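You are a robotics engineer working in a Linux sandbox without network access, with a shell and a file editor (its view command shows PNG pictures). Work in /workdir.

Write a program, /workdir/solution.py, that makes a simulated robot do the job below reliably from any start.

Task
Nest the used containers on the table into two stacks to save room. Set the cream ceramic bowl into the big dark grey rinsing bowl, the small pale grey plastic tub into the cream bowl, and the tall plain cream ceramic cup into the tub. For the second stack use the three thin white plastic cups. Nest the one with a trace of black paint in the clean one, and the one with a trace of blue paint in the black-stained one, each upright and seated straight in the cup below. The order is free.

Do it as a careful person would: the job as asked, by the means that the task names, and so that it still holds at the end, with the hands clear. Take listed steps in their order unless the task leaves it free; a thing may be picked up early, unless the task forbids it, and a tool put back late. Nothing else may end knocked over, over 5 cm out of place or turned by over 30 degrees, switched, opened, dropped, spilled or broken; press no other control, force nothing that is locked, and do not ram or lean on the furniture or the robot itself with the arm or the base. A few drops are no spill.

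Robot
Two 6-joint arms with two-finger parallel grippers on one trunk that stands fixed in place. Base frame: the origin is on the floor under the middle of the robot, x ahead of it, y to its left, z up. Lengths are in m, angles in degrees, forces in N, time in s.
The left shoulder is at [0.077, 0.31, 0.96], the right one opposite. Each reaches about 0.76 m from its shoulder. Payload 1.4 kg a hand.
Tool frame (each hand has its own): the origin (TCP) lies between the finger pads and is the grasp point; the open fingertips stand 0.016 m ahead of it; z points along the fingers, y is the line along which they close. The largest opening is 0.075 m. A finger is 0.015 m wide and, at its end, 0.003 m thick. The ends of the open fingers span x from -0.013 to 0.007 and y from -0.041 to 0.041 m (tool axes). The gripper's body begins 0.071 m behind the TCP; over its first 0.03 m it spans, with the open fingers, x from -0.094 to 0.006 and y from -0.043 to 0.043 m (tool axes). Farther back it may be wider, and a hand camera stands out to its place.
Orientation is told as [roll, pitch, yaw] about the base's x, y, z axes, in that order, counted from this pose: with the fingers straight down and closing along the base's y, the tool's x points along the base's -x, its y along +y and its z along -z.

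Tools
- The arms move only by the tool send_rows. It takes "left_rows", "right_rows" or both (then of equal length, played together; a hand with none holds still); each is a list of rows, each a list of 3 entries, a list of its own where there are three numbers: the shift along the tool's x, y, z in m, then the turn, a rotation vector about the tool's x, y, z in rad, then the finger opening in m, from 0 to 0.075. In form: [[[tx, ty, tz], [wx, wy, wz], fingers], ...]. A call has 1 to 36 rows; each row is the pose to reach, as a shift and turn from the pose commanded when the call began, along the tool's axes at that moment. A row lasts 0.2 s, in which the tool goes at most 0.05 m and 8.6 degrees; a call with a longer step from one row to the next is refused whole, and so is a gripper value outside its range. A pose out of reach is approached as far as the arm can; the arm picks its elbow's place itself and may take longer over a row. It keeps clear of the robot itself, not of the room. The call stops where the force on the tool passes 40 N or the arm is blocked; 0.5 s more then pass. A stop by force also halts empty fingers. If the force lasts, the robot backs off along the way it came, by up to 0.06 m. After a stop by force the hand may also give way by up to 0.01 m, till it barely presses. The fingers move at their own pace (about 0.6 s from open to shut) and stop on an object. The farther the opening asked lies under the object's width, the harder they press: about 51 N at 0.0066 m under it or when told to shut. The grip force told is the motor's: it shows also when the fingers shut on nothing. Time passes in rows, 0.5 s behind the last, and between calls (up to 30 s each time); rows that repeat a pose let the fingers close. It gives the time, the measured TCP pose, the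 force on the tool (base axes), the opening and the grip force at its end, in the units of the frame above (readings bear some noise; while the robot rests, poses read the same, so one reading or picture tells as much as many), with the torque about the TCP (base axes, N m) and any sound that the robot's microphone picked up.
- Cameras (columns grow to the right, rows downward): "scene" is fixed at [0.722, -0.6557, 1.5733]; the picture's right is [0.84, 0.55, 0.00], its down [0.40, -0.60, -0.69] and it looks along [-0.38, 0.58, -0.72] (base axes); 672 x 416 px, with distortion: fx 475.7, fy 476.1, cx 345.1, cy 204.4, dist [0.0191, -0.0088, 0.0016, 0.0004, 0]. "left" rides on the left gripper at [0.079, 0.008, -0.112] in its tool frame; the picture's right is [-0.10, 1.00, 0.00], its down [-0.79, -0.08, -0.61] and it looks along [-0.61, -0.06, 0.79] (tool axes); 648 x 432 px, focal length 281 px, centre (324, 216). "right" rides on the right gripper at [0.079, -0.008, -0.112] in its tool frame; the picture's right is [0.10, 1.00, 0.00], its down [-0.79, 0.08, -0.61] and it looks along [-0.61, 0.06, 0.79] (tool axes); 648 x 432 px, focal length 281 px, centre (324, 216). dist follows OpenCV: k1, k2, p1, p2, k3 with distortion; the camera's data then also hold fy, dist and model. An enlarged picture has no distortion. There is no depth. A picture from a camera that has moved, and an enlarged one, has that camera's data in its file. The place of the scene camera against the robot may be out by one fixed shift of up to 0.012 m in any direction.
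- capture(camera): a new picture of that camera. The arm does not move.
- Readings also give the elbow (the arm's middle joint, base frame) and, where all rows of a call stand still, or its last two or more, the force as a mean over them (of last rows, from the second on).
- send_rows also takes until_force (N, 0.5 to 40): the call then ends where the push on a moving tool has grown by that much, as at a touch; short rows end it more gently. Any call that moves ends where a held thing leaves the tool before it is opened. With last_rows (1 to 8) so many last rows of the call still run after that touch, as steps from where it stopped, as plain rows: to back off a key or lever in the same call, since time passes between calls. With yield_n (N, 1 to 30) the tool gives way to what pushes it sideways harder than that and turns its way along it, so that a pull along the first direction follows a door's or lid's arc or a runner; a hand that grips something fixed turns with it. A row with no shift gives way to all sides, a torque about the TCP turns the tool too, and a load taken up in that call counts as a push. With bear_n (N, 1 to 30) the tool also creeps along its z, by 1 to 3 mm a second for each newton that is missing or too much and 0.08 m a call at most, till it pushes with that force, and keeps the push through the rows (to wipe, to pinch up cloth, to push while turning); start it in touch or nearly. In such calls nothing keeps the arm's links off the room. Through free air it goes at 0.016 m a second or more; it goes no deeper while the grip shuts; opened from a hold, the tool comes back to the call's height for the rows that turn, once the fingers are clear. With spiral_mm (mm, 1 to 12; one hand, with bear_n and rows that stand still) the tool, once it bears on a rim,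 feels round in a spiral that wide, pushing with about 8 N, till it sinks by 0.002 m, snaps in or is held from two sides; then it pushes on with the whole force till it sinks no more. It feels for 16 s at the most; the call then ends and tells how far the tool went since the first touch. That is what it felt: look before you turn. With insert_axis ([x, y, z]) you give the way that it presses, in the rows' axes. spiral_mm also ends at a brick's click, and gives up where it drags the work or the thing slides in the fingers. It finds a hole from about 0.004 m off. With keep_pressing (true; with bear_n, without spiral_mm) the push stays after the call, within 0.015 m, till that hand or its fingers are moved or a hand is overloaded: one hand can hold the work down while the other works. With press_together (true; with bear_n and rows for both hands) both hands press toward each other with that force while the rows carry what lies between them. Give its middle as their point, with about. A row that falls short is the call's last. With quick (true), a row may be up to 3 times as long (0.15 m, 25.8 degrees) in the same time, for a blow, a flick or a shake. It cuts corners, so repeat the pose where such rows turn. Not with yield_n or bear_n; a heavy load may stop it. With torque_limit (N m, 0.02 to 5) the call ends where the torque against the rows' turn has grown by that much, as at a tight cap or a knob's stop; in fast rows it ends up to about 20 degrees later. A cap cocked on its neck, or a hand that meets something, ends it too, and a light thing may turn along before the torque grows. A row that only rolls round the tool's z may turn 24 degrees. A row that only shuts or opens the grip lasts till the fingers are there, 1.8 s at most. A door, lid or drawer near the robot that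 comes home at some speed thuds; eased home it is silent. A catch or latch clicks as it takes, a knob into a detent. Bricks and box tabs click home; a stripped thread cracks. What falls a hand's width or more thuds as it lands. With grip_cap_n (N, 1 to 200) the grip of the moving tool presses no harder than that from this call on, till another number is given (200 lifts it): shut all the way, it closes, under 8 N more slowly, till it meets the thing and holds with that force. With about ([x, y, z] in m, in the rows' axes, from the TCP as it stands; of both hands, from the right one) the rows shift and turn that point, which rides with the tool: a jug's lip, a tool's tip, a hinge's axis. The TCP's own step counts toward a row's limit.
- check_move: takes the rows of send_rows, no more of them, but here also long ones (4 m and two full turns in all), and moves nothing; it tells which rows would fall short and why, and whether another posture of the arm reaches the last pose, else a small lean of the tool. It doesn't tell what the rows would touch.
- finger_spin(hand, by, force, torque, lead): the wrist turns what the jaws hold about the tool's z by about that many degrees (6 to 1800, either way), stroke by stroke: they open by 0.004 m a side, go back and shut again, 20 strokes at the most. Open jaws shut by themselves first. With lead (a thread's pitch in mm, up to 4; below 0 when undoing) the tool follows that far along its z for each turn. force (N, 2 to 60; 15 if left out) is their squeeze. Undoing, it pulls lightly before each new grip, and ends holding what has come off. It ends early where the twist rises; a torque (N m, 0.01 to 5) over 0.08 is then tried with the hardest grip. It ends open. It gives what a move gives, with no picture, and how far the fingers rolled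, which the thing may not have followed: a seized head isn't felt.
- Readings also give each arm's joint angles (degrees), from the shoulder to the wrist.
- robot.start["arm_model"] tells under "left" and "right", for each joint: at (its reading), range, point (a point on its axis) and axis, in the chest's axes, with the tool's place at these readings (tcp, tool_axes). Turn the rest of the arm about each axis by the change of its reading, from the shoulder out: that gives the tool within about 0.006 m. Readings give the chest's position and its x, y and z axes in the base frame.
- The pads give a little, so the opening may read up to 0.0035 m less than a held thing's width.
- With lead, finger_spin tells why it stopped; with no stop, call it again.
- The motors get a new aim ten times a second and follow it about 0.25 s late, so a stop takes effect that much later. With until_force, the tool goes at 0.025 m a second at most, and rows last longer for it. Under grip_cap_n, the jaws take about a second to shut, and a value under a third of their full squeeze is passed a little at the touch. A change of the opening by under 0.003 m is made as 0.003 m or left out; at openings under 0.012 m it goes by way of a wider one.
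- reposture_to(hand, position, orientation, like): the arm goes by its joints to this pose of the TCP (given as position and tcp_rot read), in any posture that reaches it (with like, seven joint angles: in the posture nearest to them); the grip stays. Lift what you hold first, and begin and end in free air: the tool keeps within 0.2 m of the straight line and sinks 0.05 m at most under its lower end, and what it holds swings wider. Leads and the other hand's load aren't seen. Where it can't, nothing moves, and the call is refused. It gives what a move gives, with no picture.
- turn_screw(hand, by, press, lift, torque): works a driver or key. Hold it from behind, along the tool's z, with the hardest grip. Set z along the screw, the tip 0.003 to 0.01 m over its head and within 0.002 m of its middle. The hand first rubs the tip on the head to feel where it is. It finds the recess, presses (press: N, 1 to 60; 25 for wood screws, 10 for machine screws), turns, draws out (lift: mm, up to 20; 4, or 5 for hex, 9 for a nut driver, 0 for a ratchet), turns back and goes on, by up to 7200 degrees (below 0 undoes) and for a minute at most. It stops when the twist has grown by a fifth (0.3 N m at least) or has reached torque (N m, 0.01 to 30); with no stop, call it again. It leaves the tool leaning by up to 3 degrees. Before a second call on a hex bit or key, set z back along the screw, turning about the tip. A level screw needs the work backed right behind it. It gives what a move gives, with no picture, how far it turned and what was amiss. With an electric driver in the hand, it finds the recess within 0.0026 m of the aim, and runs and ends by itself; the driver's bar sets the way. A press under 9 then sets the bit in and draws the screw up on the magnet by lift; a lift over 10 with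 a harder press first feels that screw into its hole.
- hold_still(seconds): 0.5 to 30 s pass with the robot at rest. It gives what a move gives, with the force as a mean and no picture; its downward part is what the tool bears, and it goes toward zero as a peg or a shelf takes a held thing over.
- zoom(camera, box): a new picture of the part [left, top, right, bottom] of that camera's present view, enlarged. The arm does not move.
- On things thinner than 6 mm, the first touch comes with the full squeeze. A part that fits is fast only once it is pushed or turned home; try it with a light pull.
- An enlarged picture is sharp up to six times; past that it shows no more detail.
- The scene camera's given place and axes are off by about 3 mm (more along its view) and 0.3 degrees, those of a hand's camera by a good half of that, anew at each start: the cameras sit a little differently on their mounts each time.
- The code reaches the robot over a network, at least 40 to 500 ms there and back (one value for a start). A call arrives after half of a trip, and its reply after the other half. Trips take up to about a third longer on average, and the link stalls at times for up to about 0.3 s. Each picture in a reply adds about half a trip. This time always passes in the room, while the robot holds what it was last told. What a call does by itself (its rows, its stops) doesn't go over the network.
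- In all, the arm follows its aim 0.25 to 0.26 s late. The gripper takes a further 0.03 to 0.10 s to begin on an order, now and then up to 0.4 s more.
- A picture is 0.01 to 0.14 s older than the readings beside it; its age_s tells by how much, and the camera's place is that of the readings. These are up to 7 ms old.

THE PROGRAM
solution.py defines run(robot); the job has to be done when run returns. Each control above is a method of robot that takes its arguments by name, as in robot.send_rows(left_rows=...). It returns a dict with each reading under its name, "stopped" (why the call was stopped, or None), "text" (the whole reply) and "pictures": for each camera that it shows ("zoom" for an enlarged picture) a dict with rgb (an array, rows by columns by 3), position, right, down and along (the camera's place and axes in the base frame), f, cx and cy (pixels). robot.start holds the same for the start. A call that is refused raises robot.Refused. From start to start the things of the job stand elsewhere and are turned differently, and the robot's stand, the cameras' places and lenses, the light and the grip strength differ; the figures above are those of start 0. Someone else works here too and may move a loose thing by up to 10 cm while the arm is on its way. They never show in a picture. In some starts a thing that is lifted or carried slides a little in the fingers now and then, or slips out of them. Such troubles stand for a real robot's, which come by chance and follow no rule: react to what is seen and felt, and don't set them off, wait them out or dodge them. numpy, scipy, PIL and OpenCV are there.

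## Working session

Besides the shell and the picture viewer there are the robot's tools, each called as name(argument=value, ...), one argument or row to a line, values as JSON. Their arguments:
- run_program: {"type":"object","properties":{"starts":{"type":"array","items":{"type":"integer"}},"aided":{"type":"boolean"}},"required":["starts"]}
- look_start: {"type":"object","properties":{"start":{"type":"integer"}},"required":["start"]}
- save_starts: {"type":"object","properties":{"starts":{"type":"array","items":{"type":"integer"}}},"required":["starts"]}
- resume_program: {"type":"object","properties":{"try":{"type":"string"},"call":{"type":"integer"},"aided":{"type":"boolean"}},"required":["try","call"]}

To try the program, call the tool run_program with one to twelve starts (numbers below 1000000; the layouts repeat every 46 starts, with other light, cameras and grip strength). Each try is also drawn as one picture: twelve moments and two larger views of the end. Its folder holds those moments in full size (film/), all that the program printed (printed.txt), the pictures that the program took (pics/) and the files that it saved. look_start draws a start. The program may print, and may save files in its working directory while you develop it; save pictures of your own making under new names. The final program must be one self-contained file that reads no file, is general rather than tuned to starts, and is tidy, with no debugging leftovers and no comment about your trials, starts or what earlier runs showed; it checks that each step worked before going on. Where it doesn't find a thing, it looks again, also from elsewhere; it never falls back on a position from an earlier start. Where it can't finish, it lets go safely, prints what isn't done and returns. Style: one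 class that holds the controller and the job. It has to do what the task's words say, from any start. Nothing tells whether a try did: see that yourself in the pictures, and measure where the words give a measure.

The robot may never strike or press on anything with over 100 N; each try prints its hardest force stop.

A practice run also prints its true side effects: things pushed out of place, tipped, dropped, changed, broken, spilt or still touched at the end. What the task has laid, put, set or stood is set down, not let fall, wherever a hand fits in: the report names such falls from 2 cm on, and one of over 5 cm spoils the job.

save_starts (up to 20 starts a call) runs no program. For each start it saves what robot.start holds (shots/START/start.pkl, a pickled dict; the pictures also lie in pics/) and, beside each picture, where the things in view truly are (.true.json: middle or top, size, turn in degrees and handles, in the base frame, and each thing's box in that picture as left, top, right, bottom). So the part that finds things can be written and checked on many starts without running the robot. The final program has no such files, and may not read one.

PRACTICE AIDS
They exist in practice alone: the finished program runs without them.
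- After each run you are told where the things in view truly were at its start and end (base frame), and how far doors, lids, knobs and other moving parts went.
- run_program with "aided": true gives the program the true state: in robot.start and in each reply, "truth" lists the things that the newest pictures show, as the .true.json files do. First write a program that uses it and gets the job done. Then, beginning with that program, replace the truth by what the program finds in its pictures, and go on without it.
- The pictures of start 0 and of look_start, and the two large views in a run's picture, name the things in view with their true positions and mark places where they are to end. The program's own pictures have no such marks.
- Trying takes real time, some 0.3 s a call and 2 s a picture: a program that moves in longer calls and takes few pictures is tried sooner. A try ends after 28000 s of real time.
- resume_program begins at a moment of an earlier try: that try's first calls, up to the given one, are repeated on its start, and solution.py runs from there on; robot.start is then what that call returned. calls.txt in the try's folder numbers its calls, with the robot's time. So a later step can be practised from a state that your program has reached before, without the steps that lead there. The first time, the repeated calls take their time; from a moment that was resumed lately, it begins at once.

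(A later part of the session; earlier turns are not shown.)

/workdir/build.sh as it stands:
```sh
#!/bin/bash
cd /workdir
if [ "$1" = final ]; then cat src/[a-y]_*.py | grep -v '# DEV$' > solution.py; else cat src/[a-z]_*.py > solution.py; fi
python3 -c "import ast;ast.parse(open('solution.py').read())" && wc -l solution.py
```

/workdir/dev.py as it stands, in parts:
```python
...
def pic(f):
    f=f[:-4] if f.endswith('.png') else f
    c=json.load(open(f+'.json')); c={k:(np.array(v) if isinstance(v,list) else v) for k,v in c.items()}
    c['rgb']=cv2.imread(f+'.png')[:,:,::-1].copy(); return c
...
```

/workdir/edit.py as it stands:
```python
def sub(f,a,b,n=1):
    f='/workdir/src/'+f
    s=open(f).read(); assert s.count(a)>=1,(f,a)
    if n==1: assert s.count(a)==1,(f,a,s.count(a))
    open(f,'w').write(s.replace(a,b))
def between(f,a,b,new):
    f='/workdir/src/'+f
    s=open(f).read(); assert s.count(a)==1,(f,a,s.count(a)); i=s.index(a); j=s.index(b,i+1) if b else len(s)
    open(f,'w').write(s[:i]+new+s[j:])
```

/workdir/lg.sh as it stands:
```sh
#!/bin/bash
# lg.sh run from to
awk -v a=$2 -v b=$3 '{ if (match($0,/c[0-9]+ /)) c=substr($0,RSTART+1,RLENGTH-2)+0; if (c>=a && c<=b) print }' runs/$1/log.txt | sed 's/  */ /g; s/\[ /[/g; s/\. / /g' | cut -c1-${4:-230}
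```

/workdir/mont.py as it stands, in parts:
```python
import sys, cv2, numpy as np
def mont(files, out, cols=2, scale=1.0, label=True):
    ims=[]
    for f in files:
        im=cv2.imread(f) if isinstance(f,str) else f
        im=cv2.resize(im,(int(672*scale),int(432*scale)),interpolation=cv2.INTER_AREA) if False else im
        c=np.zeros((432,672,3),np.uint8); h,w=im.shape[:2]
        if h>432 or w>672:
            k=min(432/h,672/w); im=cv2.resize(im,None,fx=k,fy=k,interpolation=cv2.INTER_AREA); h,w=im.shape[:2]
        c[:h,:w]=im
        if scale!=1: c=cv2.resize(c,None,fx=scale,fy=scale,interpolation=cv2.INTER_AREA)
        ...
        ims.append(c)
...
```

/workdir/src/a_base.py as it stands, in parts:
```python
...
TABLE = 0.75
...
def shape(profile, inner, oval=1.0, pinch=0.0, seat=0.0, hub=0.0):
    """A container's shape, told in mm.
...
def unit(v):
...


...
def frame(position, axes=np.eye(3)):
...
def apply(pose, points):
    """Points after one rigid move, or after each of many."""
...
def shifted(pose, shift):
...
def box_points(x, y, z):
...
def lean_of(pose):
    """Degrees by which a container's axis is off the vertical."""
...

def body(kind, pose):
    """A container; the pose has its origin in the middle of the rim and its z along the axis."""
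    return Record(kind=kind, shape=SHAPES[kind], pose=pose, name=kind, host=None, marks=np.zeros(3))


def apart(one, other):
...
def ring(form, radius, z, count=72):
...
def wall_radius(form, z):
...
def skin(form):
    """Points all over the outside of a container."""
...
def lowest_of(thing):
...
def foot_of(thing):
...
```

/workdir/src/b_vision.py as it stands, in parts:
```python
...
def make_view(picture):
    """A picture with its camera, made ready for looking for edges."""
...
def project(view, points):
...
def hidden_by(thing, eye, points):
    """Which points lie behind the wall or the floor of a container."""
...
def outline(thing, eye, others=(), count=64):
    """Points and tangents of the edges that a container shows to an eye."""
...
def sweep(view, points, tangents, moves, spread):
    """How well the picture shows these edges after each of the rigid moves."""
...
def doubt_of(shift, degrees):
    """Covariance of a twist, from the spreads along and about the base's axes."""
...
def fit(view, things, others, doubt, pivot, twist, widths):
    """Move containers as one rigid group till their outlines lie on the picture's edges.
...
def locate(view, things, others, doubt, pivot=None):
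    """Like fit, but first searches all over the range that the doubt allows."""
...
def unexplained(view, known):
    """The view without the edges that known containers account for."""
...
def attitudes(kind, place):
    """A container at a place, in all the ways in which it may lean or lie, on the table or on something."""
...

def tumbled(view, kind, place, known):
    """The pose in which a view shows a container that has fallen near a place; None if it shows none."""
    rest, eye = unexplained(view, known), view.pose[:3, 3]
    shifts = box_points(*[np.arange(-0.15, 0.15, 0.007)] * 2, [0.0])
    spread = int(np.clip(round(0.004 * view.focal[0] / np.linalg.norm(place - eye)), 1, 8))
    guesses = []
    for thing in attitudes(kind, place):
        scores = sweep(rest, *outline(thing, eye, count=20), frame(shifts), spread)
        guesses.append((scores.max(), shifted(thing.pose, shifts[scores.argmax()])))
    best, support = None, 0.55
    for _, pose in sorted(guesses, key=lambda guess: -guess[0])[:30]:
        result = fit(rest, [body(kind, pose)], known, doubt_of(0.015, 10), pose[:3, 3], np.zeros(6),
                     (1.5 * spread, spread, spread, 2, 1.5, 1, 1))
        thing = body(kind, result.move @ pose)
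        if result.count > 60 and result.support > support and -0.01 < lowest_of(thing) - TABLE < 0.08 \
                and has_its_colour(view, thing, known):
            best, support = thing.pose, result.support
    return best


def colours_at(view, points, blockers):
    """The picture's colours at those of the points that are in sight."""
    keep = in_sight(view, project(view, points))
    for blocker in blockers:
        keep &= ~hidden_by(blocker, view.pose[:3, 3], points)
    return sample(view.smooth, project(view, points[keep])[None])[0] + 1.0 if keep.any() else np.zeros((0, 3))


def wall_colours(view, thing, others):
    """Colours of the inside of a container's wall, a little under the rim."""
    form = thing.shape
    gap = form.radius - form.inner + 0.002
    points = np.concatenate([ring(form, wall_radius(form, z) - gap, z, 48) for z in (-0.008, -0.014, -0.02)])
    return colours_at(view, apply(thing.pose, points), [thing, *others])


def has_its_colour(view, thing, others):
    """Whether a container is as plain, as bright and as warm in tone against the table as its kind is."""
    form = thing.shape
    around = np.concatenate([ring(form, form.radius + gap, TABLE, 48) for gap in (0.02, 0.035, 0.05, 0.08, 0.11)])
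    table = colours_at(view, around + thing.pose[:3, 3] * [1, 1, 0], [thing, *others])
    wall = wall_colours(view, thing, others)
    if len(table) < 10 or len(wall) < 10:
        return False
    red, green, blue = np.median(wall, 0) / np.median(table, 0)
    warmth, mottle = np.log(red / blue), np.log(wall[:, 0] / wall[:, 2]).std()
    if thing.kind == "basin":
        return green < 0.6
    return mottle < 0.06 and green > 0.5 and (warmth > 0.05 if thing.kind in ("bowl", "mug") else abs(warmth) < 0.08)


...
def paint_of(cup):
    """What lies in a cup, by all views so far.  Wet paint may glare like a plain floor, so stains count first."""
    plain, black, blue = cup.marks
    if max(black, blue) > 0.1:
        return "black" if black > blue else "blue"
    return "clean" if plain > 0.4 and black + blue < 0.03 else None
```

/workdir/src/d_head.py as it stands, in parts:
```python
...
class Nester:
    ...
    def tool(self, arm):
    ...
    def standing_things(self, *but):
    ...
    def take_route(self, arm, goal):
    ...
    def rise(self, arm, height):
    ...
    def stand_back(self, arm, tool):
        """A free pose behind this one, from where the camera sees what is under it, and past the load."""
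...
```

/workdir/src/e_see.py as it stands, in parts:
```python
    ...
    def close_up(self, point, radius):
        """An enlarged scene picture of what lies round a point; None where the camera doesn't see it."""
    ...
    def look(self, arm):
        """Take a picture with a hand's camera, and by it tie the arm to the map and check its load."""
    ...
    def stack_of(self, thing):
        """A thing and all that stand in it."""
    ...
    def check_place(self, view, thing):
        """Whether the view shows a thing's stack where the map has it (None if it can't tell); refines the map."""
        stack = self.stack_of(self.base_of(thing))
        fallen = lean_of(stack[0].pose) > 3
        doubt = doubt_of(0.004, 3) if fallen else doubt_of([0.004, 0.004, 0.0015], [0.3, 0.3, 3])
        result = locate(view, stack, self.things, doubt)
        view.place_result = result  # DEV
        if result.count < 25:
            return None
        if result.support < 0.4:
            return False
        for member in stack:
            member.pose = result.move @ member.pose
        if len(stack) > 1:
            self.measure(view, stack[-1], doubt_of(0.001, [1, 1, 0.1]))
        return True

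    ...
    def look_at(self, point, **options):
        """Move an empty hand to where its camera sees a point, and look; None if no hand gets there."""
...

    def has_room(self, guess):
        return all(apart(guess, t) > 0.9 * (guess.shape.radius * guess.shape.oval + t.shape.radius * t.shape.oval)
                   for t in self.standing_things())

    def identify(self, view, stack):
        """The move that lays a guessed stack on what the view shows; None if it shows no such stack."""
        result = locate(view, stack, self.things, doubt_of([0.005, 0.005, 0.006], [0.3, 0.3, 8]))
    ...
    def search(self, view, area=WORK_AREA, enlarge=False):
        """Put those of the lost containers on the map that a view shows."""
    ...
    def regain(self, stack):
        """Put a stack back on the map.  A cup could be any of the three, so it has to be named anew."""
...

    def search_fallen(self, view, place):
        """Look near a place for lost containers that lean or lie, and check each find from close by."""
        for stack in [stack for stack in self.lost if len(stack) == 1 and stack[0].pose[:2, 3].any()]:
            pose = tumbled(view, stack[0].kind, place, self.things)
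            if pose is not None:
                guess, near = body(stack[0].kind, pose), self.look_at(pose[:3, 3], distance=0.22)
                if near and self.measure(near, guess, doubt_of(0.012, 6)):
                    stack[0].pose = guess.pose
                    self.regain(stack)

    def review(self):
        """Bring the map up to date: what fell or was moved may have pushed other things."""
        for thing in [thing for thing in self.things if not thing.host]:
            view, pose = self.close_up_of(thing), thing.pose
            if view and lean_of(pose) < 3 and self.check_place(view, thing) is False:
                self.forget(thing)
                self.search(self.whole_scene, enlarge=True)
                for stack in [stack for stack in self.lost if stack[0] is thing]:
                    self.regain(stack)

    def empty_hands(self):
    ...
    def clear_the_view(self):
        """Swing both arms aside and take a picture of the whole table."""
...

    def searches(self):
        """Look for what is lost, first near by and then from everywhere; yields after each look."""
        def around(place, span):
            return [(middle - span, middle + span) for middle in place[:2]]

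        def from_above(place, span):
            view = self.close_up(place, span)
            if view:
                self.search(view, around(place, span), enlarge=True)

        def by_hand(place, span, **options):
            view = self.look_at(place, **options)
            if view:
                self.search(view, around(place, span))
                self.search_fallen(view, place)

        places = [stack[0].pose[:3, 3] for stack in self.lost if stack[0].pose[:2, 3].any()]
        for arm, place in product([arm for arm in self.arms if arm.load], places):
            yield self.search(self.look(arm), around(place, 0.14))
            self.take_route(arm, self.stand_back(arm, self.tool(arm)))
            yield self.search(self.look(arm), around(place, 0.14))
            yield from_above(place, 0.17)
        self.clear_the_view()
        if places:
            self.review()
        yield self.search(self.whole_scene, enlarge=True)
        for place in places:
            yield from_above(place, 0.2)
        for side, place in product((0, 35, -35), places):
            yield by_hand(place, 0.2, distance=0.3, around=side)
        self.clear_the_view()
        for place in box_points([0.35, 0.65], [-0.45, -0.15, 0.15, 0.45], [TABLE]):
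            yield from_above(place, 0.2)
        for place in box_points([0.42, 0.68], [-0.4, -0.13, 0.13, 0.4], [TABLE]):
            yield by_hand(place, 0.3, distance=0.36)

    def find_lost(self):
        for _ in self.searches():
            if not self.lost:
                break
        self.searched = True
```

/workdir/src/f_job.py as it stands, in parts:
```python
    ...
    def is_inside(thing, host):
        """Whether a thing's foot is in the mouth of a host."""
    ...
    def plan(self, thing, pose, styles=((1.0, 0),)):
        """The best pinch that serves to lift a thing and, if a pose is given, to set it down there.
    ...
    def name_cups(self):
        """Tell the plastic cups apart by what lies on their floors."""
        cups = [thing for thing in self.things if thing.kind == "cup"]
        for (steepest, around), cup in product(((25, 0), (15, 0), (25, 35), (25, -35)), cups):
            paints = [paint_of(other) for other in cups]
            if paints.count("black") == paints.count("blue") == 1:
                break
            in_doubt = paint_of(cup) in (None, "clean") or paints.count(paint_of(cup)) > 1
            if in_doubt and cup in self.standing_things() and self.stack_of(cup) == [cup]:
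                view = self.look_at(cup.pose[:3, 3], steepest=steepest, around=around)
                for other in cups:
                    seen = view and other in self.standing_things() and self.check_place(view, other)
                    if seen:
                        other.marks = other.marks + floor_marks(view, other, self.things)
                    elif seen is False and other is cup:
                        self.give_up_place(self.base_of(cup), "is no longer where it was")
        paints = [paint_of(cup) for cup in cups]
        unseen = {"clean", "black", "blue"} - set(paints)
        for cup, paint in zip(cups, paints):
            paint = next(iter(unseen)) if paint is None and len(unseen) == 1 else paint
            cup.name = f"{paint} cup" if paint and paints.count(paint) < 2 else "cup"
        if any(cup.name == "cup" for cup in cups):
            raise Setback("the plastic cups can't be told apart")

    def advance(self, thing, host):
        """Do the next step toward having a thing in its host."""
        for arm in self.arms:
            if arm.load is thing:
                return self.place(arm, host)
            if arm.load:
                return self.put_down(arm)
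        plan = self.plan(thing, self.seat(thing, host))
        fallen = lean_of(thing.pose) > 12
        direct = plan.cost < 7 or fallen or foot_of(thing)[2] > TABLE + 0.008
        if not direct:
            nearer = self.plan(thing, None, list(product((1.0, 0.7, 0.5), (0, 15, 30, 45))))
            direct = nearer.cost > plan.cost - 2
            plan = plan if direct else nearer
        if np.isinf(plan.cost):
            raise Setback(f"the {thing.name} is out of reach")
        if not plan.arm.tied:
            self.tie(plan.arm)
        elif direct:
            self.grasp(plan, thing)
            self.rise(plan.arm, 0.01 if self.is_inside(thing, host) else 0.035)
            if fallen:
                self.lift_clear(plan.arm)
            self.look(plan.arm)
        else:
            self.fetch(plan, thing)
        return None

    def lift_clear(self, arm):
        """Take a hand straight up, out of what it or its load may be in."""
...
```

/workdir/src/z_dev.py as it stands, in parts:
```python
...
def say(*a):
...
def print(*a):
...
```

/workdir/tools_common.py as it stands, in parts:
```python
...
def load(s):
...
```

View /workdir/pics/m.png

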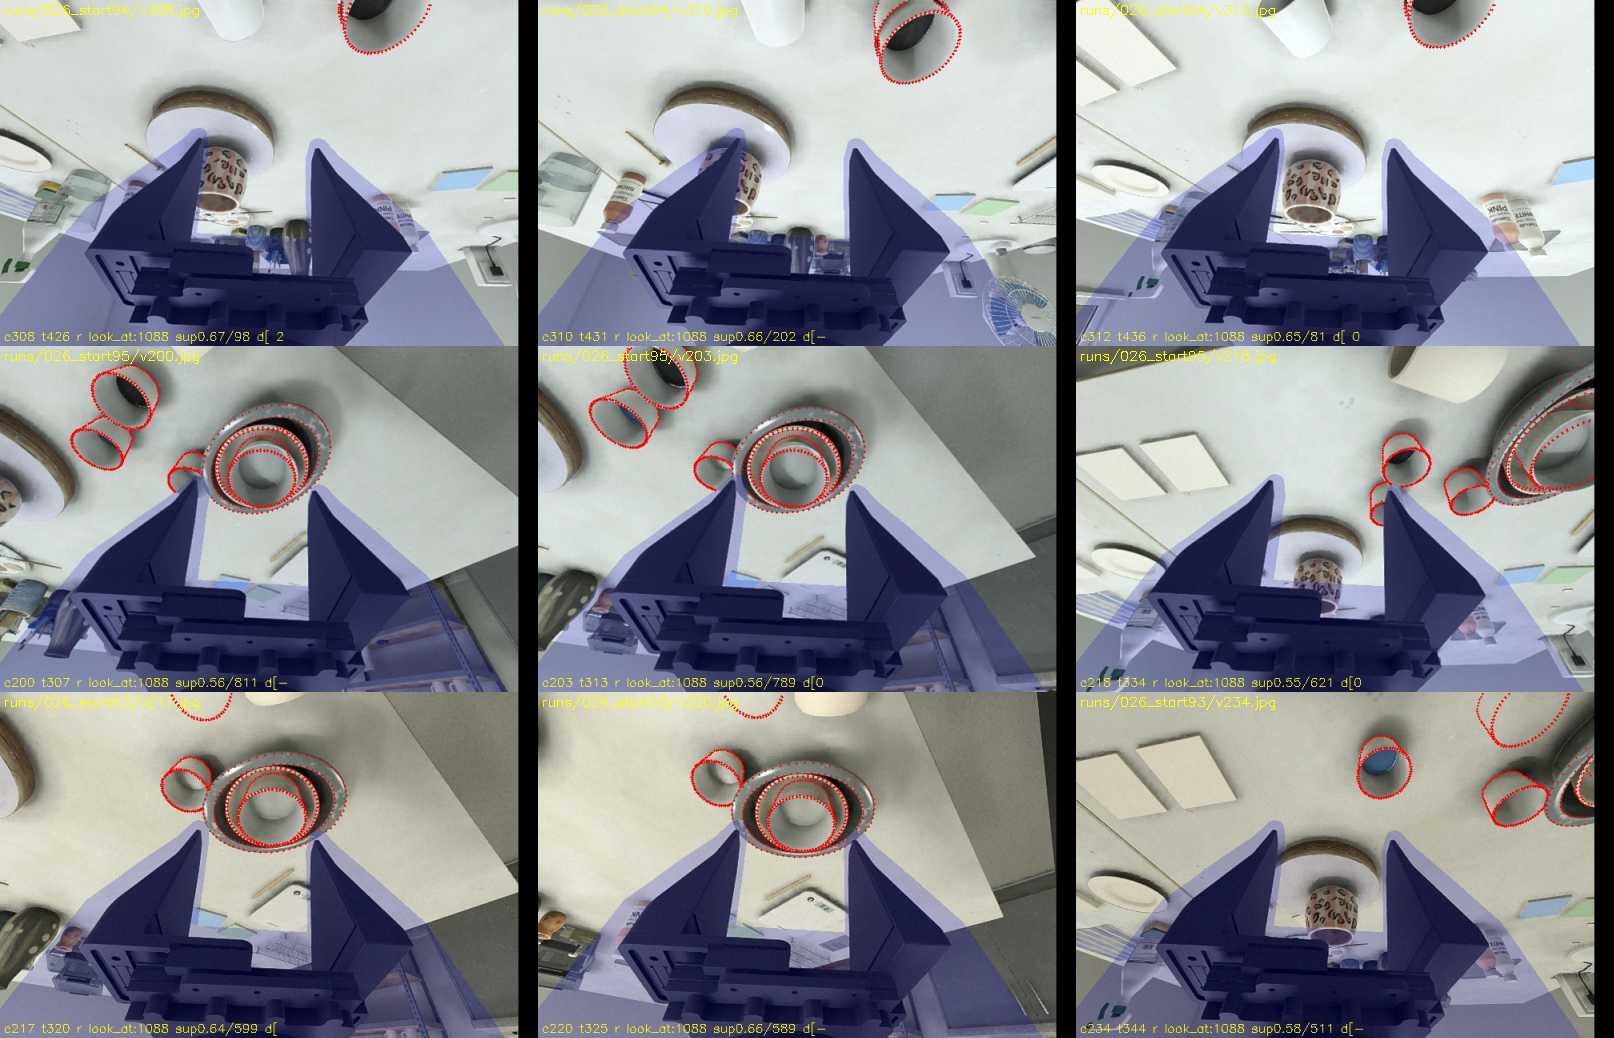

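```bash
cd /workdir && python3 - <<'EOF'
from edit import *
between('b_vision.py','def tumbled(view, kind, place, known):','def colours_at(','''def could_rest(thing, known):
    """Whether a container is neither in the table, nor high in the air, nor in the wall of another one."""
    middle = (thing.pose[:3, 3] + foot_of(thing)) / 2
    points = middle + 0.75 * (apply(thing.pose, skin(thing.shape)) - middle)
    return -0.012 < lowest_of(thing) - TABLE < 0.08 and not any(hidden_by(k, middle, points).any() for k in known)


def tumbled(view, kind, place, known):
    """The ways in which a view may show a container that has fallen near a place, the likeliest first."""
    rest, eye = unexplained(view, known), view.pose[:3, 3]
    shifts = box_points(*[np.arange(-0.15, 0.15, 0.007)] * 2, [0.0])
    spread = int(np.clip(round(0.004 * view.focal[0] / np.linalg.norm(place - eye)), 1, 8))
    guesses, found = [], []
    for thing in attitudes(kind, place):
        scores = sweep(rest, *outline(thing, eye, count=20), frame(shifts), spread)
        guesses.append((scores.max(), shifted(thing.pose, shifts[scores.argmax()])))
    for _, pose in sorted(guesses, key=lambda guess: -guess[0])[:40]:
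        result = fit(rest, [body(kind, pose)], known, doubt_of(0.015, 10), pose[:3, 3], np.zeros(6),
                     (1.5 * spread, spread, spread, 2, 1.5, 1, 1))
        thing = body(kind, result.move @ pose)
        if result.count > 50 and result.support > 0.5 and has_its_colour(view, thing, known):
            found.append((result.support, thing))
    return [thing for _, thing in sorted(found, key=lambda find: -find[0])]


''')
between('b_vision.py','def wall_colours(view, thing, others):','def has_its_colour','''def wall_colours(view, thing, others):
    """Colours of a container's wall a little under the rim: of the inside, or else of the outside."""
    form = thing.shape
    for gap in (form.inner - form.radius - 0.002, 0.002):
        points = np.concatenate([ring(form, wall_radius(form, z) + gap, z, 48) for z in (-0.008, -0.014, -0.02)])
        colours = colours_at(view, apply(thing.pose, points), [thing, *others])
        if len(colours) >= 10:
            break
    return colours


''')
sub('b_vision.py','''    plain, black, blue = cup.marks
''','''    plain, black, blue = cup.marks
    if cup.name != cup.kind:
        return cup.name.split()[0]
''')
between('e_see.py','    def search_fallen(self, view, place):','    def review(self):','''    def search_fallen(self, view, place):
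        """Look near a place for lost containers that lean or lie; a find has to fit a view from close by, too."""
        for stack in [stack for stack in self.lost if len(stack) == 1 and stack[0].pose[:2, 3].any()]:
            guesses = tumbled(view, stack[0].kind, place, self.things)[:8]
            near = self.look_at(guesses[0].pose[:3, 3], distance=0.26) if guesses else None
            best, support = None, 0.5
            for guess in guesses if near else []:
                sight = np.r_[unit(guess.pose[:3, 3] - view.pose[:3, 3]), 0, 0, 0]
                second = locate(near, [guess], self.things, doubt_of(0.006, 5) + np.outer(sight, sight) * 0.025 ** 2)
                guess.pose = second.move @ guess.pose
                first = locate(view, [guess], self.things, doubt_of(0.002, 1))
                if second.count > 50 and min(first.support, second.support) > support \\
                        and could_rest(guess, self.things):
                    best, support = guess.pose, min(first.support, second.support)
                say("      fallen", guess.pose[:3, 3] * 1000, round(lean_of(guess.pose)), round(first.support, 2), round(second.support, 2), second.count, could_rest(guess, self.things))  # DEV
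            if best is not None:
                stack[0].pose = best
                self.regain(stack)

''')
between('e_see.py','    def searches(self):','    def find_lost(self):','''    def searches(self):
        """Look for what is lost, first near by and then farther off; yields after each look."""
        def around(place):
            return [(middle - 0.18, middle + 0.18) for middle in place[:2]]

        places = [stack[0].pose[:3, 3] for stack in self.lost if stack[0].pose[:2, 3].any()]
        for arm, place in product([arm for arm in self.arms if arm.load], places):
            yield self.search(self.look(arm), around(place))
            self.take_route(arm, self.stand_back(arm, self.tool(arm)))
            yield self.search(self.look(arm), around(place))
        self.clear_the_view()
        if places:
            self.review()
        yield self.search(self.whole_scene, enlarge=True)
        farther = [place + step for step in box_points([-0.14, 0.14], [-0.14, 0.14], [0]) for place in places]
        if not all(stack[0].pose[:2, 3].any() for stack in self.lost):
            farther += list(box_points([0.38, 0.66], [-0.42, -0.14, 0.14, 0.42], [TABLE]))
        for group in (places, farther):
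            self.clear_the_view()
            views = [(view, place) for place in group for view in [self.close_up(place, 0.2)] if view]
            for view, place in views:
                yield self.search(view, around(place), enlarge=True)
            for view, place in views:
                yield self.search_fallen(view, place)
            for place in group:
                view = self.look_at(place, distance=0.33)
                if view:
                    yield self.search(view, around(place))
                    yield self.search_fallen(view, place)

''')
sub('e_see.py','''    def has_room(self, guess):
        return all(apart(guess, t) > 0.9 * (guess.shape.radius * guess.shape.oval + t.shape.radius * t.shape.oval)
                   for t in self.standing_things())
''','''    def has_room(self, guess):
        """Whether a guessed container stands clear of the known ones, and within the arms' range."""
        return all(apart(guess, t) > 0.9 * (guess.shape.radius * guess.shape.oval + t.shape.radius * t.shape.oval)
                   for t in self.standing_things()) \\
            and any(np.linalg.norm((guess.pose[:3, 3] - arm.links.foot)[:2]) < 0.82 for arm in self.arms)
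''')
sub('f_job.py','''            in_doubt = paint_of(cup) in (None, "clean") or paints.count(paint_of(cup)) > 1
            if in_doubt and cup in self.standing_things() and self.stack_of(cup) == [cup]:
''','''            in_doubt = cup.name == "cup" and (paint_of(cup) in (None, "clean") or paints.count(paint_of(cup)) > 1)
            if in_doubt and cup in self.standing_things() and self.stack_of(cup) == [cup] and not is_fallen(cup):
''')
sub('a_base.py','''def body(kind, pose):''','''def is_fallen(thing):
    return lean_of(thing.pose) > 12


def body(kind, pose):''')
sub('f_job.py','fallen = lean_of(thing.pose) > 12','fallen = is_fallen(thing)')
sub('f_job.py','''            self.rise(plan.arm, 0.01 if self.is_inside(thing, host) else 0.035)
            if fallen:
                self.lift_clear(plan.arm)
''','''            inside = self.is_inside(thing, host)
            # A plastic cup may be wedged in its host and take it along, so it is only eased.
            eased = inside and thing.kind == "cup" and not fallen
            self.rise(plan.arm, 0.015 if eased else 0.035)
            if (inside or fallen) and not eased:
                self.lift_clear(plan.arm)
''')
sub('e_see.py','''        fallen = lean_of(stack[0].pose) > 3
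        doubt = doubt_of(0.004, 3) if fallen else''','''        leans = lean_of(stack[0].pose) > 3
        doubt = doubt_of(0.004, 3) if leans else''')
EOF
cat > tumtest.py <<'EOF'
exec(open('dev.py').read())
# scene close-ups taken after the injected drops
for run,kind,call,place,truth in (('026_start94','cup',308,[0.53,-0.42,0.8],(0.489,-0.443)),('026_start95','mug',218,[0.36,-0.2,0.83],(0.349,-0.257)),('026_start93','mug',234,[0.36,-0.1,0.83],(0.306,-0.128)),('026_start95','cup',271,[0.57,-0.2,0.8],(0.571,-0.184))):
    L=pickle.load(open(f'runs/{run}/log.pkl','rb')); e=min(L,key=lambda e:abs(e['call']-call))
    known=[body(k,p) for k,n,p,h in e['state']['things']]
    fs=[f for f in sorted(glob.glob(f'runs/{run}/pics/*_zoom.png')) if call-32<int(os.path.basename(f)[:3])<call+20]
    for f in fs:
        v=make_view(pic(f)); px=project(v,np.r_[truth,0.79])
        if v.focal[0]<1400 and np.all(px>40) and np.all(px<v.size-40):
            t=time.time(); G=tumbled(v,kind,np.array(place),known)
            print(f,round(v.focal[0]),truth,len(G),[(np.round(1000*(g.pose[:3,3]+foot_of(g))/2),round(lean_of(g.pose)),bool(could_rest(g,known))) for g in G[:3]],round(time.time()-t,1))
EOF
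python3 tumtest.py
```

```text
runs/026_start95/pics/229_zoom.png 930 (0.349, -0.257) 2 [(array([ 351., -261.,  801.]), 88, True), (array([ 351., -262.,  801.]), 93, True)] 3.2
runs/026_start93/pics/247_zoom.png 1373 (0.306, -0.128) 0 [] 3.0
runs/026_start95/pics/243_zoom.png 1018 (0.571, -0.184) 16 [(array([ 483., -294.,  779.]), 2, True), (array([ 483., -293.,  779.]), 2, True), (array([ 486., -300.,  795.]), 6, True)] 3.2
runs/026_start95/pics/244_zoom.png 1000 (0.571, -0.184) 12 [(array([ 482., -292.,  776.]), 1, True), (array([ 477., -285.,  758.]), 7, False), (array([ 477., -286.,  782.]), 25, True)] 3.4
```

```bash
cd /workdir && ./build.sh && cat exp_inject.py >> solution.py
```

```text
1826 solution.py
```

run_program(
  starts=[64,94,95,96],
  aided=true,
)

```text
start 64: the program ran to its end; ended at 560 s after 337 calls; force stops 0; side effects: mixing cup was pushed out of place; blank cup was dropped, not set down; picture: runs/027_start64/film.png
truly, at the start (base frame, m): blank bowl middle [0.421, 0.235, 0.778], turned -89.0 degrees; grey rinsing bowl middle [0.456, -0.008, 0.782], turned 73.0 degrees; shard tub middle [0.58, 0.2, 0.78], turned -90.0 degrees; blank cup middle [0.7, -0.24, 0.795], turned -18.0 degrees; black paint cup middle [0.396, -0.286, 0.778], turned -78.0 degrees; mixing cup middle [0.535, -0.191, 0.778], turned 178.0 degrees; blue paint cup middle [0.552, -0.325, 0.778], turned 102.0 degrees
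truly, at the end (base frame, m): blank bowl middle [0.455, -0.011, 0.786], turned -131.0 degrees; grey rinsing bowl middle [0.456, -0.008, 0.782], turned 73.0 degrees; shard tub middle [0.456, -0.009, 0.803], turned -115.0 degrees; blank cup middle [0.636, -0.174, 0.791], turned 64.0 degrees; black paint cup middle [0.444, -0.176, 0.809], turned -56.0 degrees; mixing cup middle [0.444, -0.176, 0.778], turned -180.0 degrees; blue paint cup middle [0.444, -0.176, 0.841], turned 125.0 degrees; blank tile middle [0.45, -0.65, 0.754], turned -90.0 degrees
truly, parts that move: kitchen scale tare button slides from 0 (shut) to 2 (open) mm: -0 at the start, -0 to -0 on the way, -0 at the end; lilac turntable turns from 0 (shut) to 360 (open) degrees: -0 at the start, -0 to -0 on the way, -0 at the end
INJECT mug at 214 from host c 110
Setback: the mug slipped out of the fingers.
  at c111 t165
  regain c119 ['clean cup'] [ 441. -185.  777.] lean 0 truth [0.441, -0.179, 0.778] 0
INJECT blue cup at 54 from host c 212
Setback: the blue cup slipped out of the fingers.
  at c213 t325
  regain c248 ['blue cup'] [ 515. -230.  782.] lean 83 truth [0.515, -0.225, 0.781] 83
Not done: the mug isn't in the tub.
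END [('bowl', 1.8), ('tub', 0.4), ('black', 0.0), ('blue', 0.0)] truth [('bowl', 2), ('tub', 1), ('mug', 88), ('blue', 2)]
END t559 calls 337 cpu 146

start 94: the program ran to its end; ended at 754 s after 461 calls; force stops 0; side effects: blank cup was dropped, not set down; picture: runs/027_start94/film.png
truly, at the start (base frame, m): blank bowl middle [0.413, 0.242, 0.778], turned 147.0 degrees; grey rinsing bowl middle [0.425, -0.087, 0.782], turned -16.0 degrees; shard tub middle [0.58, 0.15, 0.78], turned -90.0 degrees; blank cup middle [0.696, -0.097, 0.795], turned 172.0 degrees; black paint cup middle [0.469, -0.426, 0.778], turned 162.0 degrees; mixing cup middle [0.5, -0.305, 0.778], turned -148.0 degrees; blue paint cup middle [0.56, -0.453, 0.778], turned -95.0 degrees
truly, at the end (base frame, m): blank bowl middle [0.431, -0.087, 0.786], turned 89.0 degrees; grey rinsing bowl middle [0.426, -0.086, 0.782], turned -15.0 degrees; shard tub middle [0.445, -0.086, 0.819], turned -131.0 degrees; blank cup middle [0.392, -0.083, 0.849], turned 168.0 degrees; black paint cup middle [0.502, -0.301, 0.809], turned 178.0 degrees; mixing cup middle [0.502, -0.301, 0.778], turned -148.0 degrees; blue paint cup middle [0.502, -0.301, 0.841], turned -75.0 degrees; blank tile middle [0.45, -0.7, 0.754], turned -90.0 degrees
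truly, parts that move: kitchen scale tare button slides from 0 (shut) to 2 (open) mm: -0 at the start, -0 to -0 on the way, -0 at the end; lilac turntable turns from 0 (shut) to 360 (open) degrees: -0 at the start, -0 to -0 on the way, -0 at the end
INJECT tub at 66 from host c 70
Setback: the tub slipped out of the fingers.
  at c71 t103
  regain c89 ['tub'] [472. -33. 847.] lean 5 truth [0.472, -0.035, 0.846] 6
INJECT mug at 60 from host c 149
Setback: the mug slipped out of the fingers.
  at c150 t217
  regain c159 ['basin', 'bowl', 'tub'] [425. -83. 782.] lean 0 truth [0.426, -0.086, 0.782] 0
INJECT blue cup at 136 from host c 270
Setback: the blue cup slipped out of the fingers.
  at c271 t424
  regain c278 ['blue cup'] [ 548. -428.  774.] lean 0 truth [0.549, -0.431, 0.778] 0
Setback: the basin is no longer where it was.
  at c404 t668
  regain c423 ['mug'] [390. -80. 853.] lean 16 truth [0.392, -0.083, 0.849] 15
Not done: the bowl isn't in the basin.
Not done: the tub isn't in the bowl.
Not done: the mug isn't in the tub.
END [('black', 0.0), ('blue', 0.0)] truth [('bowl', 7), ('tub', 61), ('mug', 15), ('blue', 1)]
END t753 calls 461 cpu 167

start 95: the program ran to its end; ended at 476 s after 296 calls; force stops 0; side effects: blank bowl was dropped, not set down; blank bowl was let fall 9 cm into its place; picture: runs/027_start95/film.png
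truly, at the start (base frame, m): blank bowl middle [0.436, 0.278, 0.778], turned 178.0 degrees; grey rinsing bowl middle [0.487, -0.016, 0.782], turned -7.0 degrees; shard tub middle [0.58, 0.2, 0.78], turned -90.0 degrees; blank cup middle [0.706, -0.213, 0.795], turned -81.0 degrees; black paint cup middle [0.483, -0.295, 0.778], turned -83.0 degrees; mixing cup middle [0.567, -0.183, 0.778], turned 159.0 degrees; blue paint cup middle [0.575, -0.319, 0.778], turned -93.0 degrees
truly, at the end (base frame, m): blank bowl middle [0.499, 0.0, 0.785], turned 112.0 degrees; grey rinsing bowl middle [0.499, 0.001, 0.782], turned -17.0 degrees; shard tub middle [0.58, 0.2, 0.78], turned -90.0 degrees; blank cup middle [0.706, -0.213, 0.795], turned -81.0 degrees; black paint cup middle [0.573, -0.171, 0.81], turned -59.0 degrees; mixing cup middle [0.573, -0.171, 0.778], turned 159.0 degrees; blue paint cup middle [0.573, -0.171, 0.843], turned -100.0 degrees; blank tile middle [0.45, -0.65, 0.754], turned -90.0 degrees
truly, parts that move: lilac turntable turns from 0 (shut) to 360 (open) degrees: -0 at the start, -0 to -0 on the way, -0 at the end; kitchen scale tare button slides from 0 (shut) to 2 (open) mm: -0 at the start, -0 to -0 on the way, -0 at the end
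  regain c31 ['cup'] [ 575. -315.  776.] lean 0 truth [0, 0, 0] 0
INJECT bowl at 11 from host c 54
Setback: the bowl slipped out of the fingers.
  at c55 t84
  regain c69 ['bowl'] [486. -15. 785.] lean 3 truth [0.489, -0.019, 0.785] 2
Setback: the fingers didn't get hold of the bowl.
  at c83 t139
Setback: the fingers didn't get hold of the bowl.
  at c98 t171
Setback: the fingers didn't get hold of the bowl.
  at c112 t196
Setback: the fingers didn't get hold of the bowl.
  at c130 t231
Setback: the fingers didn't get hold of the bowl.
  at c146 t261
INJECT black cup at 92 from host c 167
Setback: the black cup slipped out of the fingers.
  at c168 t303
  regain c174 ['black cup'] [ 535. -233.  776.] lean 0 truth [0.535, -0.236, 0.778] 0
  regain c175 ['basin'] [486. -13. 782.] lean 0 truth [0.499, 0.001, 0.782] 0
INJECT blue cup at 85 from host c 239
Setback: the blue cup slipped out of the fingers.
  at c240 t396
  regain c248 ['blue cup'] [ 579. -243.  776.] lean 0 truth [0.58, -0.247, 0.778] 0
  regain c249 ['basin'] [486. -13. 782.] lean 0 truth [0.499, 0.001, 0.782] 0
Not done: the bowl isn't in the basin.
Not done: the tub isn't in the bowl.
Not done: the mug isn't in the tub.
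END [('black', 0.0), ('blue', 0.0)] truth [('bowl', 1)]
END t475 calls 296 cpu 51

start 96: the program ran to its end; ended at 301 s after 242 calls; force stops 0; side effects: none; picture: runs/027_start96/film.png
truly, at the start (base frame, m): blank bowl middle [0.329, 0.244, 0.778], turned -79.0 degrees; grey rinsing bowl middle [0.378, -0.013, 0.782], turned 14.0 degrees; shard tub middle [0.53, 0.2, 0.78], turned -90.0 degrees; blank cup middle [0.671, -0.253, 0.795], turned -132.0 degrees; black paint cup middle [0.368, -0.18, 0.778], turned 48.0 degrees; mixing cup middle [0.506, -0.191, 0.778], turned -51.0 degrees; blue paint cup middle [0.477, -0.352, 0.778], turned 45.0 degrees; kitchen scale tare button middle [0.618, 0.169, 0.769], slid to -0.0 (shut 0.0, open 0.002)
truly, at the end (base frame, m): blank bowl middle [0.379, -0.013, 0.79], turned -100.0 degrees; grey rinsing bowl middle [0.378, -0.013, 0.782], turned 14.0 degrees; shard tub middle [0.378, -0.013, 0.807], turned -124.0 degrees; blank cup middle [0.378, -0.013, 0.826], turned -105.0 degrees; black paint cup middle [0.507, -0.188, 0.81], turned 43.0 degrees; mixing cup middle [0.507, -0.188, 0.778], turned -49.0 degrees; blue paint cup middle [0.507, -0.188, 0.841], turned 73.0 degrees; blank tile middle [0.4, -0.65, 0.754], turned -90.0 degrees; blank tile middle [0.4, -0.78, 0.754], turned -90.0 degrees
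truly, parts that move: kitchen scale tare button slides from 0 (shut) to 2 (open) mm: -0 at the start, -0 to -0 on the way, -0 at the end; lilac turntable turns from 0 (shut) to 360 (open) degrees: -0 at the start, -0 to -0 on the way, -0 at the end
INJECT tub at 163 from host c 66
Setback: the tub slipped out of the fingers.
  at c67 t89
  regain c77 ['tub'] [486. 113. 778.] lean 0 truth [0.493, 0.111, 0.78] 0
END [('blue', 0.0), ('black', 0.0), ('mug', 1.0), ('bowl', 0.9), ('tub', 2.2)] truth [('bowl', 2), ('tub', 1), ('mug', 1), ('blue', 1)]
END t300 calls 242 cpu 38
```

```bash
cd /workdir && ./lg.sh 027_start95 66 112 200; echo; ./lg.sh 027_start64 111 160 150 | head -40
```

```text
c69 t105 r look_at:1102 sup0.70/417 d[-5.5 2.5 -1.4] [-0.4 -1 -0.4] w75.2 g0 F[-9 -7 -4.] basin@[488 -18.] z0.750 t0 y-13
 fallen [485.2 -14.1 812.5] 2 0.75 0.72 137 True
 fallen [485.3 -14.1 812.2] 3 0.75 0.73 135 True
 fallen [485.2 -14.2 812.4] 2 0.75 0.73 135 True
 fallen [485.3 -14 812.6] 2 0.75 0.72 135 True
 fallen [485.1 -14.1 812.9] 2 0.75 0.7 135 True
 fallen [485.3 -14.1 812.3] 3 0.73 0.72 135 True
 fallen [485.3 -14.1 812.4] 2 0.74 0.72 135 True
 fallen [480.6 6.5 777 ] 61 0.42 0.46 58 False
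 regain c69 ['bowl'] [486 -15 785.] lean 3 truth [0.489, -0.019, 0.785] 2
PLAN bowl True ('left', 30, -1, 3.84)
c73 t120 l grasp:1354 sup0.64/756 d[-1.8 1.9 -5.7] [0.2 -0.7 -0.4] w34.0 g0 F[6 -9 1.] bowl@[489 -19.] z0.757 t2 y116
 place bowl True 0.79/90 [0.6 0.2 -1.1]
c77 t125 l grasp:1357 sup0.60/595 d[-0.8 -0.9 -0.4] [-0.2 -0.5 -0.4] w34.0 g0 F[-3 3 1.] 
 place bowl True 0.71/96 [-1.7 1 1.6]
c81 t130 l grasp:1361 sup0.59/446 d[-0.3 -0.8 0.2] [-0.1 -0 0.2] w34.0 g1 F[1 -2 3.] basin@[489 -16.] z0.750 t0 y-12 bowl@[490 -17.] z0.757 t2 y116
 place bowl True 0.68/95 [0.9 -0.3 -0.9]
 c81 grasp [-0.5 -1.7 -1.5] F [1 -2 3.]
Setback: the fingers didn't get hold of the bowl.
 at c83 t139
PLAN bowl True ('left', 20, 1, 3.89)
c89 t154 l grasp:1354 sup0.56/1002 d[1.2 -0.2 0.7] [0.1 -0.2 -0.1] w34.0 g0 F[7 -2 2.] basin@[493 -5.] z0.750 t0 y-13 bowl@[492 -6.] z0.757 t1 y116
 place bowl True 0.72/87 [6.9 8 -3.1]
c92 t158 l grasp:1357 sup0.58/768 d[2.9 2.8 -0.2] [0.1 0 0.1] w34.0 g0 F[-4 2 1.] 
 place bowl True 0.73/76 [0.4 -2.7 -0.7]
c96 t163 l grasp:1361 sup0.57/610 d[1.1 1.3 -0.2] [0.1 0.1 -0.1] w34.0 g0 F[-3 2 0.] basin@[492 -10.] z0.750 t0 y-14 bowl@[491 -11.] z0.757 t1 y114
 place bowl True 0.67/78 [-0.5 -5.4 1.2]
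 c96 grasp [3 5.8 0.3] F [-3 2 0.]
Setback: the fingers didn't get hold of the bowl.
 at c98 t171
PLAN bowl True ('left', 10, 1, 3.34)
c104 t180 l grasp:1354 sup0.57/965 d[0.3 -0.7 -0.7] [-0.2 -0.3 -0.3] w33.6 g0 F[-8 1 -1.] basin@[487 -20.] z0.750 t0 y-15 bowl@[487 -20.] z0.757 t0 y114
 place bowl True 0.74/89 [-6 -2 0.2]
c107 t183 l grasp:1357 sup0.60/755 d[1.7 2.4 -1.3] [0.1 -0.4 0.1] w33.6 g0 F[1 1 1.] 
 place bowl True 0.71/70 [0 -0.2 0.1]
c110 t187 l grasp:1361 sup0.59/639 d[0.7 0.3 0.3] [0.2 0.1 -0 ] w33.6 g0 F[-2 0 2.] 
 place bowl True 0.67/79 [0.2 -0.9 0.4]
 c110 grasp [-2.1 1.4 -1.1] F [-2 0 2.]
Setback: the fingers didn't get hold of the bowl.
 at c112 t196
PLAN bowl True ('left', 30, -1, 3.51)

 at c111 t165
 place basin True 0.71/440 [-0.8 0.1 0.6]
 place black cup True 0.85/175 [0.1 -0 0.1]
 place blue cup True 0.85/176 [0.1 0.3 0.1]
 place clean cup False 0.14/174 [0 0 0.]
 regain c119 ['clean cup'] [441 -185 777.] lean 0 truth [0.441, -0.179, 0.778] 0
c126 t186 r look_at:1102 sup0.78/241 d[-1.4 -0.9 1.9] [-0.1 -0.6 -0 ] w74.9 g0 F[0 -1 2.] 
 fallen [599.9 -174.9 777.6] 92 0.44 0.47 176 False
c130 t191 r look_at:1102 sup0.76/374 d[-1.2 2.1 0.3] [0.1 0.1 0.5] w74.9 g0 F[-2 -1 -4.] 
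c140 t220 r look_at:1102 sup0.77/253 d[-0.2 -2.1 -0.3] [-0.1 -0.4 -0.4] w74.9 g0 F[6 1 4.] 
 fallen [592.5 -175.8 782.9] 89 0.47 0.38 176 True
 fallen [630.8 -198.9 824.1] 59 0.34 0.16 176 True
 fallen [630.9 -199.3 824.3] 58 0.33 0.17 171 True
c144 t226 r look_at:1102 sup0.72/809 d[1.7 -2.3 0.7] [0.7 -0.1 0.7] w74.9 g0 F[2 2 0.] 
c147 t233 r look_at:1102 sup0.00/0 d[-0 0 -0.] [-0 0 -0.] w74.9 g0 F[-11 -1 -4.] 
c149 t238 r look_at:1102 sup0.73/496 d[-0.6 0.3 -0.7] [-0.3 0.1 -0.1] w74.9 g0 F[6 2 2.] 
c152 t245 r look_at:1102 sup0.00/0 d[0 -0 0.] [0 -0 0.] w74.9 g0 F[-8 -3 -2.] 
PLAN black cup True ('right', 20, -1, 0.01)
c155 t253 r grasp:1354 sup0.70/623 d[-0 -3.4 1.4] [0.4 -0.3 0.2] w33.1 g0 F[-2 0 1.] clean@[441 -179.] z0.751 t0 y-178
 place black cup True 0.74/171 [-0.5 -0.4 0.4]
c158 t256 r grasp:1357 sup0.68/490 d[0.2 -0.5 -0.5] [-0 -0.1 -0.1] w33.1 g0 F[1 -1 1.] 
 place black cup True 0.70/156 [-0 -0 -0.]
```

```bash
cd /workdir && python3 - <<'EOF'
import pickle,numpy as np
s,M=pickle.load(open('/workdir/runs/027_start95/moves.pkl','rb'))
for c,kw,r in M:
    if c in (82,97,111,129,145): h='left' if 'left_rows' in kw else 'right'; print(c,r[h+'_width'],r[h+'_grip_force'],r['stopped'])
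EOF
python3 mont.py pics/m.png 3 0.8 runs/027_start95/v{081,096,110}.jpg runs/027_start64/v{126,130,140}.jpg
```

```text
82 0.022 51.6 None
97 0.0188 51.1 None
111 0.0204 50.4 None
129 0.0208 51.1 None
145 0.0212 50.7 None
```

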